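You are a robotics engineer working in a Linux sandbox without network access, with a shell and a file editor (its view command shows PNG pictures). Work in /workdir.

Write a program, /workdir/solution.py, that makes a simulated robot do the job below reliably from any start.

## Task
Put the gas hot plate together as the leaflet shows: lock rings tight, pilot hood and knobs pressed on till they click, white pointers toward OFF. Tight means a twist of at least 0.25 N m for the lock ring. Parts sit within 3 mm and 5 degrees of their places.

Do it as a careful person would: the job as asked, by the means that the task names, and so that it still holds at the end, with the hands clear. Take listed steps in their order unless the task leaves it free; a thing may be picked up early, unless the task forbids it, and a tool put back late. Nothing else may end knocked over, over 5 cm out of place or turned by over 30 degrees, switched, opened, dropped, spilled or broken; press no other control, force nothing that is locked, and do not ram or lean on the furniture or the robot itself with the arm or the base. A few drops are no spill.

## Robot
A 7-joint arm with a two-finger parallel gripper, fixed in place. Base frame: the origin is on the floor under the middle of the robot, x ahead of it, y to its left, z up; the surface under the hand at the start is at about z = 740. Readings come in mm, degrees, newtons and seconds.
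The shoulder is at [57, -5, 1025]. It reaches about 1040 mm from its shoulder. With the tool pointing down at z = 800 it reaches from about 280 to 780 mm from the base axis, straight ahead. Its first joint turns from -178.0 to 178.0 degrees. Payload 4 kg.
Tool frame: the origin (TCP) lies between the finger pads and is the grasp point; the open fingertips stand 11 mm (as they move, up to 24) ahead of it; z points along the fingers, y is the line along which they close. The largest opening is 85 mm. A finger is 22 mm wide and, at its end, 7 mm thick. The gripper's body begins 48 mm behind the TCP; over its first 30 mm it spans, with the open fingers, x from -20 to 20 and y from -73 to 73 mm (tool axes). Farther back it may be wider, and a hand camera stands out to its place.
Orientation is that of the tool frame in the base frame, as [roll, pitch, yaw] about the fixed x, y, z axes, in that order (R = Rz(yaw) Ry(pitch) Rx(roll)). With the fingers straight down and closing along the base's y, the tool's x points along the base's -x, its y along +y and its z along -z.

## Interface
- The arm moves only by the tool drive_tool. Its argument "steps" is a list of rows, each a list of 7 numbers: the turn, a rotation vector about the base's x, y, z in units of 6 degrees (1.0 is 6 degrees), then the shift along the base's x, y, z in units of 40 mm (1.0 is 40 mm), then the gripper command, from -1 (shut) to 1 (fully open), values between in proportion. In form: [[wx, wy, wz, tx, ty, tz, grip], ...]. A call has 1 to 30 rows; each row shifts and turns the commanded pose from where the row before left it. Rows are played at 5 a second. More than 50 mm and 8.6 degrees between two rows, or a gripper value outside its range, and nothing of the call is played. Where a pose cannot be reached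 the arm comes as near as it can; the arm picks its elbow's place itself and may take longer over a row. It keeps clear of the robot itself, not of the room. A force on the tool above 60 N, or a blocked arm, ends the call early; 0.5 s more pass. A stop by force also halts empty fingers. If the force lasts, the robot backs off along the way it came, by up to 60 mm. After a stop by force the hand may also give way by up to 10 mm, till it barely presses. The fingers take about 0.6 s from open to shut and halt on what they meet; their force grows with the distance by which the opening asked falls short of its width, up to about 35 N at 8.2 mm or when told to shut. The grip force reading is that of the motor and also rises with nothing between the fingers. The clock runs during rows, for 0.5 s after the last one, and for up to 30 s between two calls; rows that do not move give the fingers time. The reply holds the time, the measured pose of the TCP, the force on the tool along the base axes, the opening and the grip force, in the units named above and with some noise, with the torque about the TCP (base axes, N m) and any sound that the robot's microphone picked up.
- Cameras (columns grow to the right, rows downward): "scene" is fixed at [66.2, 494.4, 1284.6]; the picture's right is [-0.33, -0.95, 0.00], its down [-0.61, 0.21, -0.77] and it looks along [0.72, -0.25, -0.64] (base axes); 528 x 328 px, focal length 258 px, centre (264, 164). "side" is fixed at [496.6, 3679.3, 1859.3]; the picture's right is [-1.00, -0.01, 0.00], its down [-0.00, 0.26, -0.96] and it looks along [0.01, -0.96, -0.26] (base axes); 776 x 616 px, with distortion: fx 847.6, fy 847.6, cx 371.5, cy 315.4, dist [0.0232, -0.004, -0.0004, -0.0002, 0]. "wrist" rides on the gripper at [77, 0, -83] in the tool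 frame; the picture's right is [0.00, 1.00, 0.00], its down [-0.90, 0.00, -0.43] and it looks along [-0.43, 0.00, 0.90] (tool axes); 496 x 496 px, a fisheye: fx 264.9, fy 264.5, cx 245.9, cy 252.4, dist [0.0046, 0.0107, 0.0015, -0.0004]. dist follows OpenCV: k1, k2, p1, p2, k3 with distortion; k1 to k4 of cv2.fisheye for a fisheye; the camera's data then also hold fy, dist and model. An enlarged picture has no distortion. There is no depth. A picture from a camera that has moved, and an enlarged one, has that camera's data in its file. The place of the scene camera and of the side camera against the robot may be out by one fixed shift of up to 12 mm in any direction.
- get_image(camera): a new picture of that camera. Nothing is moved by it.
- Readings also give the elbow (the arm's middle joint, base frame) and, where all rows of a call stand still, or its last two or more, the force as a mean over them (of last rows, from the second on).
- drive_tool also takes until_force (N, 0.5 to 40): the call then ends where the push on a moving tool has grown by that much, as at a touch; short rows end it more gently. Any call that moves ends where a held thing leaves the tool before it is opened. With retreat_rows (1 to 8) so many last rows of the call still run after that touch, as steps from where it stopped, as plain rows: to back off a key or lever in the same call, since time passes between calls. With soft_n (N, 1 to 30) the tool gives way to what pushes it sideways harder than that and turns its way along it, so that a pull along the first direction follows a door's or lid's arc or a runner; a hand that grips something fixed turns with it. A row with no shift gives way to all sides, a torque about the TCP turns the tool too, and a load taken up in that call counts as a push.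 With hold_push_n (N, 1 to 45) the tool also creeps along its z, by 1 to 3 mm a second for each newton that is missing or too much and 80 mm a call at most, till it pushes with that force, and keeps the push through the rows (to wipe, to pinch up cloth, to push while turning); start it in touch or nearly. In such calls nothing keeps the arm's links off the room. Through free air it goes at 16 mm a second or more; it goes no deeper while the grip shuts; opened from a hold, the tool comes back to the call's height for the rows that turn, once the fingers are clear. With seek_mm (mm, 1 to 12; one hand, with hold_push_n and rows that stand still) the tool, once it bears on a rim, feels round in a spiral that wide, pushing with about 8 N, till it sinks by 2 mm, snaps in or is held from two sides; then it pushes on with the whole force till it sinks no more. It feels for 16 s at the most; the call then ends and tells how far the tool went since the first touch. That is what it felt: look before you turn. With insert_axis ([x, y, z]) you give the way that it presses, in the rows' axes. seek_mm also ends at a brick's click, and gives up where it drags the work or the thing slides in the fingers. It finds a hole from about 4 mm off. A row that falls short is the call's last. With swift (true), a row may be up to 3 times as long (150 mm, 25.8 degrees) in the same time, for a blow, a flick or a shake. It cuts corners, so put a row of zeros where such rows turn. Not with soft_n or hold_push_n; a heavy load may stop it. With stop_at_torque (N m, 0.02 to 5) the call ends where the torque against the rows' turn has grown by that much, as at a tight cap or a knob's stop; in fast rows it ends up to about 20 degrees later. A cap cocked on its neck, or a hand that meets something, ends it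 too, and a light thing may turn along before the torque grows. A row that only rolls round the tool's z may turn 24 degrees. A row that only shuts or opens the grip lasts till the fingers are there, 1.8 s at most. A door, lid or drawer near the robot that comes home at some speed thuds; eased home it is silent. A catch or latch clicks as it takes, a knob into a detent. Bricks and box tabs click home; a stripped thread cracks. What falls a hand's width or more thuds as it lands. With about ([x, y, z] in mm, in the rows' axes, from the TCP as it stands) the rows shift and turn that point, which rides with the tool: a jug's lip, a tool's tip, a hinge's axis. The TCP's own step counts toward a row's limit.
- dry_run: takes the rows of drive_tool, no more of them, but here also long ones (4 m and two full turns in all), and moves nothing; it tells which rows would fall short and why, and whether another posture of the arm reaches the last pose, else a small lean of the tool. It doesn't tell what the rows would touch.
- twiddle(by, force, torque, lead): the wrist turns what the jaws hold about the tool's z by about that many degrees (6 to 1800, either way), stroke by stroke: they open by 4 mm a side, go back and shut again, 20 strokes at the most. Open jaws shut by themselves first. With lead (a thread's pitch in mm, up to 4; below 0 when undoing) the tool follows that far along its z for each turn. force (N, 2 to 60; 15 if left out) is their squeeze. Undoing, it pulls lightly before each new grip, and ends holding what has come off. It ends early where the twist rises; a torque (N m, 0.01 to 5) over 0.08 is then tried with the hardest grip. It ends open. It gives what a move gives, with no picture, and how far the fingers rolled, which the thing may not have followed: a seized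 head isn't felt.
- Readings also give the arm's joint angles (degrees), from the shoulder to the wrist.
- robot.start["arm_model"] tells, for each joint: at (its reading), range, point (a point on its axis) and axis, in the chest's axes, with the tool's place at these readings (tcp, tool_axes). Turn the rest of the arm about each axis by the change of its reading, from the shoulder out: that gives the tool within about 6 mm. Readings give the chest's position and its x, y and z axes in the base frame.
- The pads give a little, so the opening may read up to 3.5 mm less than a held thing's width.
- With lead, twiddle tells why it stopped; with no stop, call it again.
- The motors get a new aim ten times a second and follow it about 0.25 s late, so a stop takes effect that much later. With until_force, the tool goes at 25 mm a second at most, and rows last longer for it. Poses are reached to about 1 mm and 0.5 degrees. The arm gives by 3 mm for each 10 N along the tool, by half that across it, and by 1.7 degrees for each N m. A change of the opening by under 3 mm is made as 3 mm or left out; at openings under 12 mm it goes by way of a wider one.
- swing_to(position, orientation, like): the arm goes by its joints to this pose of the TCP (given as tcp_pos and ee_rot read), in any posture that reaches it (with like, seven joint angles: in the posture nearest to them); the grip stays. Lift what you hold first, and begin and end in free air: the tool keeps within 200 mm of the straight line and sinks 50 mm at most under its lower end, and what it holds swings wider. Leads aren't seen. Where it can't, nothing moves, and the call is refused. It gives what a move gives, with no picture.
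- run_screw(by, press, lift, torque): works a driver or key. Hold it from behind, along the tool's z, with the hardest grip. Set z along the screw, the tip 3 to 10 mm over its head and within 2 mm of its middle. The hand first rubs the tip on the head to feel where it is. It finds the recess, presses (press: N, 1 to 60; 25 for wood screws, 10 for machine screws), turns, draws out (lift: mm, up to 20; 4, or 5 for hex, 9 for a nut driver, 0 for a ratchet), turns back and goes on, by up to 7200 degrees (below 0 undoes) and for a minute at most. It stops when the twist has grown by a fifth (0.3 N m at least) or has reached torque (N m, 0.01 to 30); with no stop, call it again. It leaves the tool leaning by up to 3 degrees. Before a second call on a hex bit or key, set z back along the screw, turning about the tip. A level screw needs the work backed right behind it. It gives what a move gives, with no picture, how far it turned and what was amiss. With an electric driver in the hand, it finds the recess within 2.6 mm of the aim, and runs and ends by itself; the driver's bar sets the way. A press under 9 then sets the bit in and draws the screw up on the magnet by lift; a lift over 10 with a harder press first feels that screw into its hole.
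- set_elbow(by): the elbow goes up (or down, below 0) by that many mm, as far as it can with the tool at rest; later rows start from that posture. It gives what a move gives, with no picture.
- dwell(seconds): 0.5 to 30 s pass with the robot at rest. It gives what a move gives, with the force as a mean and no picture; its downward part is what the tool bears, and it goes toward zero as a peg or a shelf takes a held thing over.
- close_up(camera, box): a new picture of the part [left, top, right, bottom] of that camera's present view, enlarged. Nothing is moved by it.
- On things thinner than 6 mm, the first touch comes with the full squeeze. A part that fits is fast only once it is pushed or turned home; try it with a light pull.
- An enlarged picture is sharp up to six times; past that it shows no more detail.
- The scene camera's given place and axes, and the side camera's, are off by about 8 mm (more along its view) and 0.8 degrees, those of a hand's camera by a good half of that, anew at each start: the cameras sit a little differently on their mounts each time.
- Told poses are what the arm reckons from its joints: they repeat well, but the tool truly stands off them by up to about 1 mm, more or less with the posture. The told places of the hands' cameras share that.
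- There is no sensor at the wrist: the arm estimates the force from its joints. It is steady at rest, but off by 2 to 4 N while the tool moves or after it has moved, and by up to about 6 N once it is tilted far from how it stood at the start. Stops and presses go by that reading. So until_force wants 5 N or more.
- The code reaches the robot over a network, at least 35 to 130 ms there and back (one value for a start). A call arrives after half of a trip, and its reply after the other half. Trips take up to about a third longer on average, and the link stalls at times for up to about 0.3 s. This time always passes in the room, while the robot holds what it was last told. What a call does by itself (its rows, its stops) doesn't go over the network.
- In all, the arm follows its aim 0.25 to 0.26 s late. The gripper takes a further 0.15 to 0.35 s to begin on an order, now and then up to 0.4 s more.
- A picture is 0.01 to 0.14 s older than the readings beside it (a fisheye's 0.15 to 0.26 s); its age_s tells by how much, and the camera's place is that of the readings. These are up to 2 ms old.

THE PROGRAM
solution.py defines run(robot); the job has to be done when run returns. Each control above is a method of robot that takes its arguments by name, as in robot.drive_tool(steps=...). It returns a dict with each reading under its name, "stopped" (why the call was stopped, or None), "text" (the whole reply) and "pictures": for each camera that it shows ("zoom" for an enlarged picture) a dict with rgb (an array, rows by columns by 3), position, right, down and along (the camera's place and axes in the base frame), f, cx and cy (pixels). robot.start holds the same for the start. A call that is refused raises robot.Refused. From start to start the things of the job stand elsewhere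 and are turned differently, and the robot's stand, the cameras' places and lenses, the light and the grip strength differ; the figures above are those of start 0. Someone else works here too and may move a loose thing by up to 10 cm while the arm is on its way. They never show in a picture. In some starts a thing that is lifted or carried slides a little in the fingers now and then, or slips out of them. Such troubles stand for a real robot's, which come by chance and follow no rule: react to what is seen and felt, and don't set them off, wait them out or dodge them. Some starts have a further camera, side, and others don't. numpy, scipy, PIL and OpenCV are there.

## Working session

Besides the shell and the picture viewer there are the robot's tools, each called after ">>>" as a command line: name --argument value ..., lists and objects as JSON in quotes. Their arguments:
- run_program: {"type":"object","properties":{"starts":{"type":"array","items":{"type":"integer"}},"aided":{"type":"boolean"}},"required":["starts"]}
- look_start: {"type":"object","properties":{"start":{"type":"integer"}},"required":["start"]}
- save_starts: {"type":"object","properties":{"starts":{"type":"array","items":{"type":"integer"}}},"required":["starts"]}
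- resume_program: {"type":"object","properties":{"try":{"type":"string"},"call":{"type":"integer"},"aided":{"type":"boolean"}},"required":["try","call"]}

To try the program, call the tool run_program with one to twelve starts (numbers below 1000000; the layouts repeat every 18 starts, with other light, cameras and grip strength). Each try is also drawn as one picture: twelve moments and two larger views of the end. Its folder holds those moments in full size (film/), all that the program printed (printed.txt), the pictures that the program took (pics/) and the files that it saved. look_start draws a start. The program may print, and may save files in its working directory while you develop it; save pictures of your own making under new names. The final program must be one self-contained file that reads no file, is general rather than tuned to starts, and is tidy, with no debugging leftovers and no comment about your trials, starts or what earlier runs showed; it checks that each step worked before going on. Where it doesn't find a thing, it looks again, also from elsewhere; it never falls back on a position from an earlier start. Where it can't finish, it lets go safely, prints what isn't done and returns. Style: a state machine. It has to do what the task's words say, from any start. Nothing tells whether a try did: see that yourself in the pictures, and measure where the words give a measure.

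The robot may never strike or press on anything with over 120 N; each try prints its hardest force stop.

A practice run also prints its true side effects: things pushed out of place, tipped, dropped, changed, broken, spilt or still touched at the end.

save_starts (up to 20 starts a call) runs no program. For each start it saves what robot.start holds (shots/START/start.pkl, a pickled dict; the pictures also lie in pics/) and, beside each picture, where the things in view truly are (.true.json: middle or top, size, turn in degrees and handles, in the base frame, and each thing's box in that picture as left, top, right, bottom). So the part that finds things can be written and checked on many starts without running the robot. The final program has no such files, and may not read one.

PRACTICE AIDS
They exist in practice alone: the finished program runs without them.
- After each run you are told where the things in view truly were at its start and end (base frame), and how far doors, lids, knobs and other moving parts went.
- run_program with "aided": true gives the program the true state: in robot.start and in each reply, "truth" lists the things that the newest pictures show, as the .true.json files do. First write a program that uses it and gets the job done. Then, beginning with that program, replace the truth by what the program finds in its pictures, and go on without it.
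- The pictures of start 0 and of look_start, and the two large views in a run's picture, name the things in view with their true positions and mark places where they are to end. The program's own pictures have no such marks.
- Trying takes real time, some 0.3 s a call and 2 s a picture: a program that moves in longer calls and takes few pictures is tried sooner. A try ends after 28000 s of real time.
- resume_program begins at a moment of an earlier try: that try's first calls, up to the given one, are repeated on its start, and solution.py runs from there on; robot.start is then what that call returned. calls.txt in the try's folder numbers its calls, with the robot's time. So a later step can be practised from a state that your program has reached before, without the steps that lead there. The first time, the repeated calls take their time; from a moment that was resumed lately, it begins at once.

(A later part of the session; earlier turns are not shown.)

View /tmp/s.png

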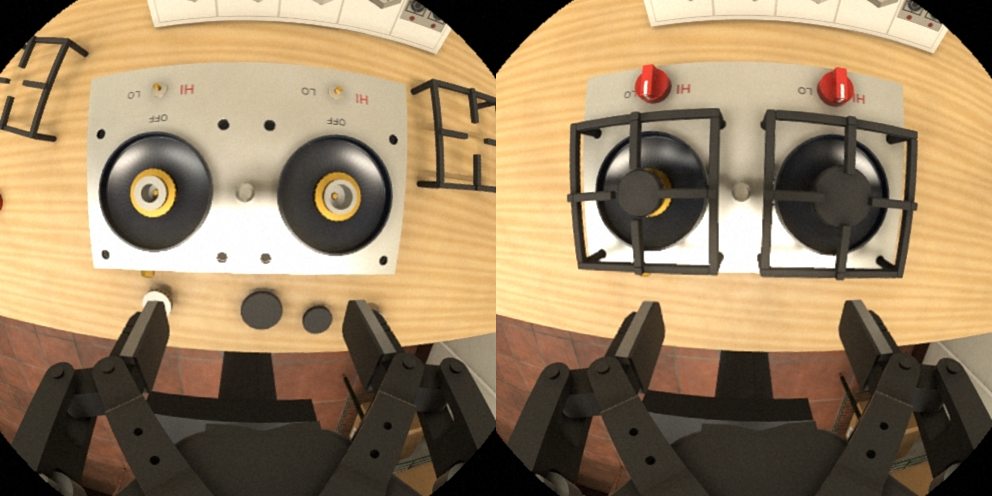

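>>> run_program --starts '[181,182,183,184,185,186,187,188,189]'

```text
start 181: the program ran to its end; ended at 897 s after 497 calls; force stops 0; side effects: none; picture: runs/044_start181/film.png
truly, at the start (base frame, mm): gas hot plate middle [602.0, -4.0, 786.0], turned -90.0 degrees; drip bowl middle [398.0, 301.0, 748.0], turned 89.0 degrees; large burner head middle [420.0, -179.0, 752.0], turned -96.0 degrees; large burner cap middle [519.0, 258.0, 747.0], turned -52.0 degrees; pan grate middle [673.0, 320.0, 771.0], turned 23.0 degrees; drip bowl middle [481.0, -289.0, 748.0], turned -91.0 degrees; small burner head middle [429.0, 417.0, 752.0], turned 1.0 degrees; small burner cap middle [419.0, -8.0, 747.0], turned -147.0 degrees; pan grate middle [677.0, -329.0, 771.0], turned -165.0 degrees; lock ring middle [475.0, 488.0, 746.0], turned 114.0 degrees; gas knob middle [573.0, 472.0, 753.0], turned -64.0 degrees; lock ring middle [430.0, -440.0, 746.0], turned -44.0 degrees; gas knob middle [624.0, -491.0, 753.0], turned -151.0 degrees; pilot hood middle [400.0, -71.0, 749.0], turned 96.0 degrees
truly, at the end (base frame, mm): gas hot plate middle [602.0, -4.0, 786.0], turned -90.0 degrees; drip bowl middle [621.0, 89.0, 818.0], turned 58.0 degrees; large burner head middle [621.0, 89.0, 832.0], turned -66.0 degrees; large burner cap middle [622.0, 89.0, 844.0], turned -82.0 degrees; pan grate middle [620.0, 88.0, 833.0], turned 0.0 degrees; drip bowl middle [620.0, -96.0, 818.0], turned -64.0 degrees; small burner head middle [621.0, -95.0, 832.0], turned -59.0 degrees; small burner cap middle [621.0, -96.0, 844.0], turned -176.0 degrees; pan grate middle [621.0, -96.0, 833.0], turned 180.0 degrees; lock ring middle [621.0,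 88.0, 819.0], turned 64.0 degrees; gas knob middle [509.0, 89.0, 827.0], turned -90.0 degrees; lock ring middle [620.0, -96.0, 819.0], turned -27.0 degrees; gas knob middle [508.0, -95.0, 827.0], turned -90.0 degrees; pilot hood middle [620.0, -4.0, 825.0], turned 165.0 degrees
PICK: the small burner cap is not where it was
SEAT: the part has slipped from the fingers
The hot plate is put together.

start 182: the program ran to its end; ended at 1005 s after 546 calls; force stops 0; side effects: none; picture: runs/044_start182/film.png
truly, at the start (base frame, mm): gas hot plate middle [720.0, -11.0, 786.0], turned -93.0 degrees; drip bowl middle [523.0, 297.0, 748.0], turned -84.0 degrees; large burner head middle [490.0, -99.0, 752.0], turned -18.0 degrees; large burner cap middle [478.0, 46.0, 747.0], turned -149.0 degrees; pan grate middle [761.0, 294.0, 771.0], turned 27.0 degrees; drip bowl middle [507.0, -325.0, 748.0], turned -92.0 degrees; small burner head middle [522.0, 183.0, 752.0], turned 91.0 degrees; small burner cap middle [630.0, -250.0, 747.0], turned -120.0 degrees; pan grate middle [802.0, -321.0, 771.0], turned 2.0 degrees; lock ring middle [604.0, 429.0, 746.0], turned 61.0 degrees; gas knob middle [820.0, 439.0, 753.0], turned 121.0 degrees; lock ring middle [556.0, -488.0, 746.0], turned 171.0 degrees; gas knob middle [498.0, -179.0, 753.0], turned -61.0 degrees; pilot hood middle [559.0, 58.0, 749.0], turned -115.0 degrees
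truly, at the end (base frame, mm): gas hot plate middle [720.0, -11.0, 786.0], turned -93.0 degrees; drip bowl middle [744.0, 80.0, 818.0], turned -116.0 degrees; large burner head middle [743.0, 80.0, 832.0], turned -5.0 degrees; large burner cap middle [743.0, 79.0, 844.0], turned -137.0 degrees; pan grate middle [743.0, 80.0, 833.0], turned -3.0 degrees; drip bowl middle [732.0, -104.0, 818.0], turned -66.0 degrees; small burner head middle [733.0, -104.0, 832.0], turned 73.0 degrees; small burner cap middle [733.0, -103.0, 844.0], turned -49.0 degrees; pan grate middle [733.0, -104.0, 833.0], turned -3.0 degrees; lock ring middle [743.0, 80.0, 819.0], turned 12.0 degrees; gas knob middle [621.0, -98.0, 827.0], turned -94.0 degrees; lock ring middle [733.0, -104.0, 819.0], turned -165.0 degrees; gas knob middle [631.0, 86.0, 827.0], turned -94.0 degrees; pilot hood middle [738.0, -12.0, 825.0], turned 84.0 degrees
PICK: the large burner head is not where it was
The hot plate is put together.

start 183: the program ran to its end; ended at 937 s after 503 calls; force stops 0; side effects: none; picture: runs/044_start183/film.png
truly, at the start (base frame, mm): gas hot plate middle [688.0, 56.0, 786.0], turned -84.0 degrees; drip bowl middle [541.0, 361.0, 748.0], turned -99.0 degrees; large burner head middle [449.0, -100.0, 752.0], turned -88.0 degrees; large burner cap middle [424.0, 156.0, 747.0], turned 180.0 degrees; pan grate middle [728.0, 404.0, 771.0], turned 166.0 degrees; drip bowl middle [503.0, -235.0, 748.0], turned -90.0 degrees; small burner head middle [444.0, 248.0, 752.0], turned -84.0 degrees; small burner cap middle [502.0, 31.0, 747.0], turned 84.0 degrees; pan grate middle [794.0, -287.0, 771.0], turned 118.0 degrees; lock ring middle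 [470.0, 525.0, 746.0], turned 50.0 degrees; gas knob middle [565.0, 476.0, 753.0], turned -96.0 degrees; lock ring middle [446.0, -359.0, 746.0], turned -156.0 degrees; gas knob middle [621.0, -415.0, 753.0], turned -167.0 degrees; pilot hood middle [518.0, 164.0, 749.0], turned 85.0 degrees
truly, at the end (base frame, mm): gas hot plate middle [688.0, 56.0, 786.0], turned -84.0 degrees; drip bowl middle [697.0, 150.0, 818.0], turned -124.0 degrees; large burner head middle [696.0, 150.0, 832.0], turned -67.0 degrees; large burner cap middle [697.0, 150.0, 844.0], turned 156.0 degrees; pan grate middle [697.0, 150.0, 833.0], turned -174.0 degrees; drip bowl middle [717.0, -33.0, 818.0], turned -67.0 degrees; small burner head middle [717.0, -33.0, 832.0], turned -122.0 degrees; small burner cap middle [717.0, -33.0, 844.0], turned 75.0 degrees; pan grate middle [717.0, -33.0, 833.0], turned -174.0 degrees; lock ring middle [696.0, 150.0, 819.0], turned -7.0 degrees; gas knob middle [585.0, 137.0, 827.0], turned -84.0 degrees; lock ring middle [716.0, -33.0, 819.0], turned -130.0 degrees; gas knob middle [605.0, -45.0, 827.0], turned -84.0 degrees; pilot hood middle [706.0, 58.0, 825.0], turned -157.0 degrees
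PICK: the part has slipped from the fingers
The hot plate is put together.

start 184: the program ran to its end; ended at 870 s after 471 calls; force stops 0; side effects: none; picture: runs/044_start184/film.png
truly, at the start (base frame, mm): gas hot plate middle [741.0, -15.0, 786.0], turned 86.0 degrees; drip bowl middle [519.0, 281.0, 748.0], turned -85.0 degrees; large burner head middle [538.0, -116.0, 752.0], turned -64.0 degrees; large burner cap middle [497.0, 91.0, 747.0], turned -8.0 degrees; pan grate middle [766.0, 365.0, 771.0], turned -53.0 degrees; drip bowl middle [541.0, -286.0, 748.0], turned -89.0 degrees; small burner head middle [482.0, 163.0, 752.0], turned -83.0 degrees; small burner cap middle [514.0, -30.0, 747.0], turned -22.0 degrees; pan grate middle [755.0, -394.0, 771.0], turned 56.0 degrees; lock ring middle [614.0, 399.0, 746.0], turned -162.0 degrees; gas knob middle [495.0, 433.0, 753.0], turned 87.0 degrees; lock ring middle [546.0, -483.0, 746.0], turned 19.0 degrees; gas knob middle [536.0, -411.0, 753.0], turned 166.0 degrees; pilot hood middle [474.0, -193.0, 749.0], turned 52.0 degrees
truly, at the end (base frame, mm): gas hot plate middle [741.0, -15.0, 786.0], turned 86.0 degrees; drip bowl middle [717.0, -106.0, 818.0], turned -134.0 degrees; large burner head middle [716.0, -106.0, 832.0], turned -53.0 degrees; large burner cap middle [716.0, -106.0, 844.0], turned -27.0 degrees; pan grate middle [716.0, -106.0, 833.0], turned -94.0 degrees; drip bowl middle [731.0, 78.0, 818.0], turned -63.0 degrees; small burner head middle [729.0, 78.0, 832.0], turned -91.0 degrees; small burner cap middle [730.0, 78.0, 844.0], turned -12.0 degrees; pan grate middle [730.0, 77.0, 833.0], turned 86.0 degrees; lock ring middle [729.0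, 78.0, 819.0], turned 177.0 degrees; gas knob middle [841.0, 70.0, 827.0], turned 86.0 degrees; lock ring middle [716.0, -106.0, 819.0], turned -132.0 degrees; gas knob middle [828.0, -114.0, 827.0], turned 86.0 degrees; pilot hood middle [723.0, -14.0, 825.0], turned 175.0 degrees
The hot plate is put together.

start 185: the program ran to its end; ended at 1020 s after 523 calls; force stops 0; side effects: none; picture: runs/044_start185/film.png
truly, at the start (base frame, mm): gas hot plate middle [676.0, -12.0, 786.0], turned -92.0 degrees; drip bowl middle [477.0, 281.0, 748.0], turned -90.0 degrees; large burner head middle [492.0, -170.0, 752.0], turned -102.0 degrees; large burner cap middle [454.0, 89.0, 747.0], turned -65.0 degrees; pan grate middle [750.0, 283.0, 771.0], turned -83.0 degrees; drip bowl middle [473.0, -290.0, 748.0], turned -82.0 degrees; small burner head middle [579.0, 246.0, 752.0], turned -82.0 degrees; small burner cap middle [471.0, -84.0, 747.0], turned 108.0 degrees; pan grate middle [712.0, -353.0, 771.0], turned 102.0 degrees; lock ring middle [470.0, 426.0, 746.0], turned -6.0 degrees; gas knob middle [645.0, 498.0, 753.0], turned -148.0 degrees; lock ring middle [513.0, -520.0, 746.0], turned 114.0 degrees; gas knob middle [435.0, -437.0, 753.0], turned -175.0 degrees; pilot hood middle [423.0, -22.0, 749.0], turned -179.0 degrees
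truly, at the end (base frame, mm): gas hot plate middle [676.0, -12.0, 786.0], turned -92.0 degrees; drip bowl middle [698.0, 80.0, 818.0], turned -123.0 degrees; large burner head middle [699.0, 79.0, 832.0], turned -74.0 degrees; large burner cap middle [699.0, 79.0, 844.0], turned -68.0 degrees; pan grate middle [698.0, 79.0, 833.0], turned -92.0 degrees; drip bowl middle [690.0, -106.0, 818.0], turned -53.0 degrees; small burner head middle [691.0, -105.0, 832.0], turned -144.0 degrees; small burner cap middle [691.0, -105.0, 844.0], turned 120.0 degrees; pan grate middle [690.0, -105.0, 833.0], turned 88.0 degrees; lock ring middle [698.0, 79.0, 819.0], turned -57.0 degrees; gas knob middle [586.0, 84.0, 827.0], turned -93.0 degrees; lock ring middle [690.0, -105.0, 819.0], turned 142.0 degrees; gas knob middle [578.0, -100.0, 827.0], turned -92.0 degrees; pilot hood middle [694.0, -13.0, 825.0], turned -166.0 degrees
SEAT: the part has slipped from the fingers
The hot plate is put together.

start 186: the program ran to its end; ended at 944 s after 512 calls; force stops 0; side effects: none; picture: runs/044_start186/film.png
truly, at the start (base frame, mm): gas hot plate middle [733.0, -36.0, 786.0], turned -85.0 degrees; drip bowl middle [563.0, 239.0, 748.0], turned -93.0 degrees; large burner head middle [542.0, -227.0, 752.0], turned -90.0 degrees; large burner cap middle [533.0, 63.0, 747.0], turned 134.0 degrees; pan grate middle [841.0, 271.0, 771.0], turned 22.0 degrees; drip bowl middle [552.0, -366.0, 748.0], turned -94.0 degrees; small burner head middle [515.0, 369.0, 752.0], turned 35.0 degrees; small burner cap middle [490.0, -105.0, 747.0], turned -74.0 degrees; pan grate middle [766.0, -365.0, 771.0], turned -89.0 degrees; lock ring middle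 [566.0, 469.0, 746.0], turned 60.0 degrees; gas knob middle [667.0, 312.0, 753.0], turned 101.0 degrees; lock ring middle [711.0, -497.0, 746.0], turned -13.0 degrees; gas knob middle [552.0, -507.0, 753.0], turned -108.0 degrees; pilot hood middle [484.0, -38.0, 749.0], turned -3.0 degrees
truly, at the end (base frame, mm): gas hot plate middle [733.0, -35.0, 786.0], turned -86.0 degrees; drip bowl middle [744.0, 58.0, 818.0], turned -104.0 degrees; large burner head middle [745.0, 58.0, 832.0], turned -56.0 degrees; large burner cap middle [745.0, 58.0, 844.0], turned 123.0 degrees; pan grate middle [759.0, -126.0, 833.0], turned 5.0 degrees; drip bowl middle [759.0, -126.0, 818.0], turned -90.0 degrees; small burner head middle [759.0, -125.0, 832.0], turned -18.0 degrees; small burner cap middle [759.0, -126.0, 844.0], turned -70.0 degrees; pan grate middle [744.0, 58.0, 833.0], turned -85.0 degrees; lock ring middle [744.0, 58.0, 819.0], turned 2.0 degrees; gas knob middle [632.0, 49.0, 827.0], turned -85.0 degrees; lock ring middle [759.0, -126.0, 819.0], turned -54.0 degrees; gas knob middle [647.0, -135.0, 827.0], turned -85.0 degrees; pilot hood middle [751.0, -34.0, 825.0], turned -159.0 degrees
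PICK: the small burner head is not where it was
The hot plate is put together.

start 187: the program ran to its end; ended at 1154 s after 592 calls; force stops 0; side effects: none; picture: runs/044_start187/film.png
truly, at the start (base frame, mm): gas hot plate middle [627.0, 59.0, 786.0], turned -91.0 degrees; drip bowl middle [462.0, 335.0, 748.0], turned -89.0 degrees; large burner head middle [399.0, -100.0, 752.0], turned -61.0 degrees; large burner cap middle [382.0, 146.0, 747.0], turned -104.0 degrees; pan grate middle [687.0, 424.0, 771.0], turned -68.0 degrees; drip bowl middle [481.0, -242.0, 748.0], turned -11.0 degrees; small burner head middle [404.0, 224.0, 752.0], turned -79.0 degrees; small burner cap middle [437.0, 2.0, 747.0], turned -93.0 degrees; pan grate middle [647.0, -225.0, 771.0], turned -92.0 degrees; lock ring middle [402.0, 445.0, 746.0], turned -157.0 degrees; gas knob middle [394.0, 540.0, 753.0], turned -77.0 degrees; lock ring middle [413.0, -379.0, 746.0], turned 60.0 degrees; gas knob middle [757.0, -345.0, 753.0], turned -95.0 degrees; pilot hood middle [427.0, 77.0, 749.0], turned 125.0 degrees
truly, at the end (base frame, mm): gas hot plate middle [627.0, 59.0, 786.0], turned -91.0 degrees; drip bowl middle [647.0, 150.0, 818.0], turned -121.0 degrees; large burner head middle [648.0, 150.0, 832.0], turned -36.0 degrees; large burner cap middle [648.0, 150.0, 844.0], turned -120.0 degrees; pan grate middle [643.0, -35.0, 833.0], turned -91.0 degrees; drip bowl middle [642.0, -34.0, 818.0], turned 2.0 degrees; small burner head middle [643.0, -34.0, 832.0], turned -111.0 degrees; small burner cap middle [643.0, -34.0, 844.0], turned -99.0 degrees; pan grate middle [648.0, 149.0, 833.0], turned -91.0 degrees; lock ring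 middle [643.0, -34.0, 819.0], turned 139.0 degrees; gas knob middle [536.0, 153.0, 827.0], turned -91.0 degrees; lock ring middle [648.0, 150.0, 819.0], turned 100.0 degrees; gas knob middle [531.0, -31.0, 827.0], turned -91.0 degrees; pilot hood middle [645.0, 58.0, 825.0], turned -164.0 degrees
SEAT: the part has slipped from the fingers
The hot plate is put together.

start 188: the program ran to its end; ended at 844 s after 465 calls; force stops 0; side effects: none; picture: runs/044_start188/film.png
truly, at the start (base frame, mm): gas hot plate middle [654.0, 118.0, 786.0], turned 94.0 degrees; drip bowl middle [511.0, 435.0, 748.0], turned -90.0 degrees; large burner head middle [393.0, -73.0, 752.0], turned -5.0 degrees; large burner cap middle [442.0, 173.0, 747.0], turned -166.0 degrees; pan grate middle [777.0, 484.0, 771.0], turned -119.0 degrees; drip bowl middle [453.0, -230.0, 748.0], turned 76.0 degrees; small burner head middle [423.0, 271.0, 752.0], turned -90.0 degrees; small burner cap middle [460.0, 77.0, 747.0], turned -89.0 degrees; pan grate middle [646.0, -222.0, 771.0], turned 105.0 degrees; lock ring middle [544.0, 546.0, 746.0], turned -9.0 degrees; gas knob middle [460.0, 537.0, 753.0], turned -11.0 degrees; lock ring middle [459.0, -437.0, 746.0], turned 29.0 degrees; gas knob middle [480.0, -367.0, 753.0], turned -12.0 degrees; pilot hood middle [428.0, -12.0, 749.0], turned 149.0 degrees
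truly, at the end (base frame, mm): gas hot plate middle [654.0, 118.0, 786.0], turned 94.0 degrees; drip bowl middle [629.0, 209.0, 818.0], turned -130.0 degrees; large burner head middle [642.0, 25.0, 832.0], turned 15.0 degrees; large burner cap middle [643.0, 25.0, 844.0], turned 168.0 degrees; pan grate middle [643.0, 25.0, 833.0], turned -176.0 degrees; drip bowl middle [642.0, 25.0, 818.0], turned 127.0 degrees; small burner head middle [630.0, 209.0, 832.0], turned -104.0 degrees; small burner cap middle [629.0, 209.0, 844.0], turned -85.0 degrees; pan grate middle [629.0, 209.0, 833.0], turned 94.0 degrees; lock ring middle [630.0, 209.0, 819.0], turned -49.0 degrees; gas knob middle [741.0, 217.0, 827.0], turned 94.0 degrees; lock ring middle [643.0, 25.0, 819.0], turned 92.0 degrees; gas knob middle [755.0, 33.0, 827.0], turned 94.0 degrees; pilot hood middle [636.0, 117.0, 825.0], turned 169.0 degrees
The hot plate is put together.

start 189: the program ran to its end; ended at 966 s after 496 calls; force stops 0; side effects: none; picture: runs/044_start189/film.png
truly, at the start (base frame, mm): gas hot plate middle [715.0, 115.0, 786.0], turned -96.0 degrees; drip bowl middle [652.0, 457.0, 748.0], turned -84.0 degrees; large burner head middle [490.0, -323.0, 752.0], turned 132.0 degrees; large burner cap middle [505.0, 158.0, 747.0], turned 41.0 degrees; pan grate middle [863.0, 490.0, 771.0], turned 82.0 degrees; drip bowl middle [539.0, -156.0, 748.0], turned -89.0 degrees; small burner head middle [500.0, 282.0, 752.0], turned -146.0 degrees; small burner cap middle [509.0, 28.0, 747.0], turned 95.0 degrees; pan grate middle [794.0, -265.0, 771.0], turned -176.0 degrees; lock ring middle [542.0, 510.0, 746.0], turned 81.0 degrees; gas knob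 middle [553.0, 609.0, 753.0], turned -5.0 degrees; lock ring middle [671.0, -397.0, 746.0], turned -170.0 degrees; gas knob middle [632.0, -311.0, 753.0], turned -104.0 degrees; pilot hood middle [713.0, -111.0, 749.0], turned -2.0 degrees
truly, at the end (base frame, mm): gas hot plate middle [715.0, 115.0, 786.0], turned -96.0 degrees; drip bowl middle [743.0, 204.0, 818.0], turned -137.0 degrees; large burner head middle [744.0, 205.0, 832.0], turned -174.0 degrees; large burner cap middle [744.0, 205.0, 844.0], turned 49.0 degrees; pan grate middle [724.0, 22.0, 833.0], turned 84.0 degrees; drip bowl middle [723.0, 21.0, 818.0], turned -63.0 degrees; small burner head middle [723.0, 22.0, 832.0], turned -167.0 degrees; small burner cap middle [723.0, 22.0, 844.0], turned 104.0 degrees; pan grate middle [743.0, 205.0, 833.0], turned 174.0 degrees; lock ring middle [743.0, 204.0, 819.0], turned 44.0 degrees; gas knob middle [632.0, 217.0, 827.0], turned -96.0 degrees; lock ring middle [722.0, 22.0, 819.0], turned -164.0 degrees; gas knob middle [611.0, 34.0, 827.0], turned -96.0 degrees; pilot hood middle [733.0, 113.0, 825.0], turned 172.0 degrees
The hot plate is put together.
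```

```bash
cd /workdir/dev && python3 - <<'E'
s=open('final_check.py').read()
a=s.index('D={'); b=s.index('L,S=')
D='''D={
172:"488 -438 -140|570 -392,570 -392,570 -391,429 -510 -50,428 -511,429 -510,429 -510,570 -391 -50,570 -392,497 -306 -140,429 -511,357 -425 -140,499 -451",
173:"660 40 -90|679 133,678 132,678 132,678 -52 0,678 -52,678 -52,678 -52,679 132 -90,679 132,566 -51 -90,678 -52,567 133 -90,678 40",
174:"608 -65 -97|637 25,637 24,637 23,637 24 83,614 -160,615 -159,615 -160,615 -159 -97,637 24,503 -145 -97,614 -159,525 37 -97,625 -68",
175:"614 312 -51|569 394,570 395,570 395,569 394 129,686 252,686 252,686 253,685 252 129,570 394,483 323 -51,687 252,600 181 -51,628 323",
176:"611 -52 -89|630 -145,628 40,629 41,628 40 -180,628 40,631 -144,631 -144,630 -144 -179,628 40,516 39 -89,630 -144,518 -145 -89,629 -52",
177:"595 26 91|576 118,579 -66,580 -66,576 117 91,580 -67,576 118,576 118,578 -66 91,576 117,688 119 91,hidden,691 -64 91,577 25",
178:"731 111 -86|743 205,743 204,743 203,756 20 -86,755 20,755 20,755 20,742 203 -176,743 204,644 13 -86,756 20,632 196 -86,749 112",
179:"706 105 -92|727 198,727 197,727 197,721 13 -92,721 12,721 13,722 13,726 197 -92,726 197,609 16 -92,721 13,614 200 -92,724 105",
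180:"691 48 -86|703 142,703 141,703 141,702 141 -86,716 -43,716 -43,716 -43,715 -42 -86,703 141,591 133 -86,716 -43,604 -51 -86,709 49",
181:"602 -4 -90|621 89,621 89,622 89,620 88 0,620 -96,621 -95,621 -96,621 -96 180,621 88,509 89 -90,620 -96,508 -95 -90,620 -4",
182:"720 -11 -93|744 80,743 80,743 79,743 80 -3,732 -104,733 -104,733 -103,733 -104 -3,743 80,621 -98 -94,733 -104,631 86 -94,738 -12",
183:"688 56 -84|697 150,696 150,697 150,697 150 -174,717 -33,717 -33,717 -33,717 -33 -174,696 150,585 137 -84,716 -33,605 -45 -84,706 58",
184:"741 -15 86|717 -106,716 -106,716 -106,716 -106 -94,731 78,729 78,730 78,730 77 86,729 78,841 70 86,716 -106,828 -114 86,723 -14",
185:"676 -12 -92|698 80,699 79,699 79,698 79 -92,690 -106,691 -105,691 -105,690 -105 88,698 79,586 84 -93,690 -105,578 -100 -92,694 -13",
186:"733 -35 -86|744 58,745 58,745 58,759 -126 5,759 -126,759 -125,759 -126,744 58 -85,744 58,632 49 -85,759 -126,647 -135 -85,751 -34",
187:"627 59 -91|647 150,648 150,648 150,643 -35 -91,642 -34,643 -34,643 -34,648 149 -91,643 -34,536 153 -91,648 150,531 -31 -91,645 58",
188:"654 118 94|629 209,642 25,643 25,643 25 -176,642 25,630 209,629 209,629 209 94,630 209,741 217 94,643 25,755 33 94,636 117",
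189:"715 115 -96|743 204,744 205,744 205,724 22 84,723 21,723 22,723 22,743 205 174,743 204,632 217 -96,722 22,611 34 -96,733 113"}
'''
open('final_check4.py','w').write(s[:a]+D+s[b:].replace("        v=list(","        if r=='hidden': continue\n        v=list("))
E
python3 final_check4.py; echo; cd ../runs; echo slips: $(cat 043_*/printed.txt 044_*/printed.txt | grep -c -E "slipped|left the tool") in $(grep -l -E "slipped|left the tool" 043_*/printed.txt 044_*/printed.txt | wc -l); echo moved: $(grep -l "not where it was" 043_*/printed.txt 044_*/printed.txt | wc -l); grep -h -c "is put together" 043_*/printed.txt 044_*/printed.txt | tr -d '\n'; echo; cmp ../solution.py 044_start189/solution.py && echo same; python3 -c "import ast;ast.parse(open('../solution.py').read())"; cd ../dev; python3 undef.py x | grep -v "Job\."; awk 'length>120' ../solution.py | wc -l
```

```text
172 worst 1.9 mm 0 deg | 173 worst 1.2 mm 0 deg | 174 worst 1.7 mm 0 deg | 175 worst 1.7 mm 0 deg | 176 worst 1.6 mm 1 deg | 177 worst 1.8 mm 0 deg | 178 worst 1.3 mm 0 deg | 179 worst 1.8 mm 0 deg | 180 worst 1.0 mm 0 deg | 181 worst 2.0 mm 0 deg | 182 worst 1.5 mm 1 deg | 183 worst 1.3 mm 0 deg | 184 worst 1.8 mm 0 deg | 185 worst 1.8 mm 1 deg | 186 worst 2.0 mm 1 deg | 187 worst 2.0 mm 0 deg | 188 worst 1.1 mm 0 deg | 189 worst 1.6 mm 0 deg | 
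slips: 7 in 6
moved: 5
111111111111111111
same
unused {'run'}
0
```

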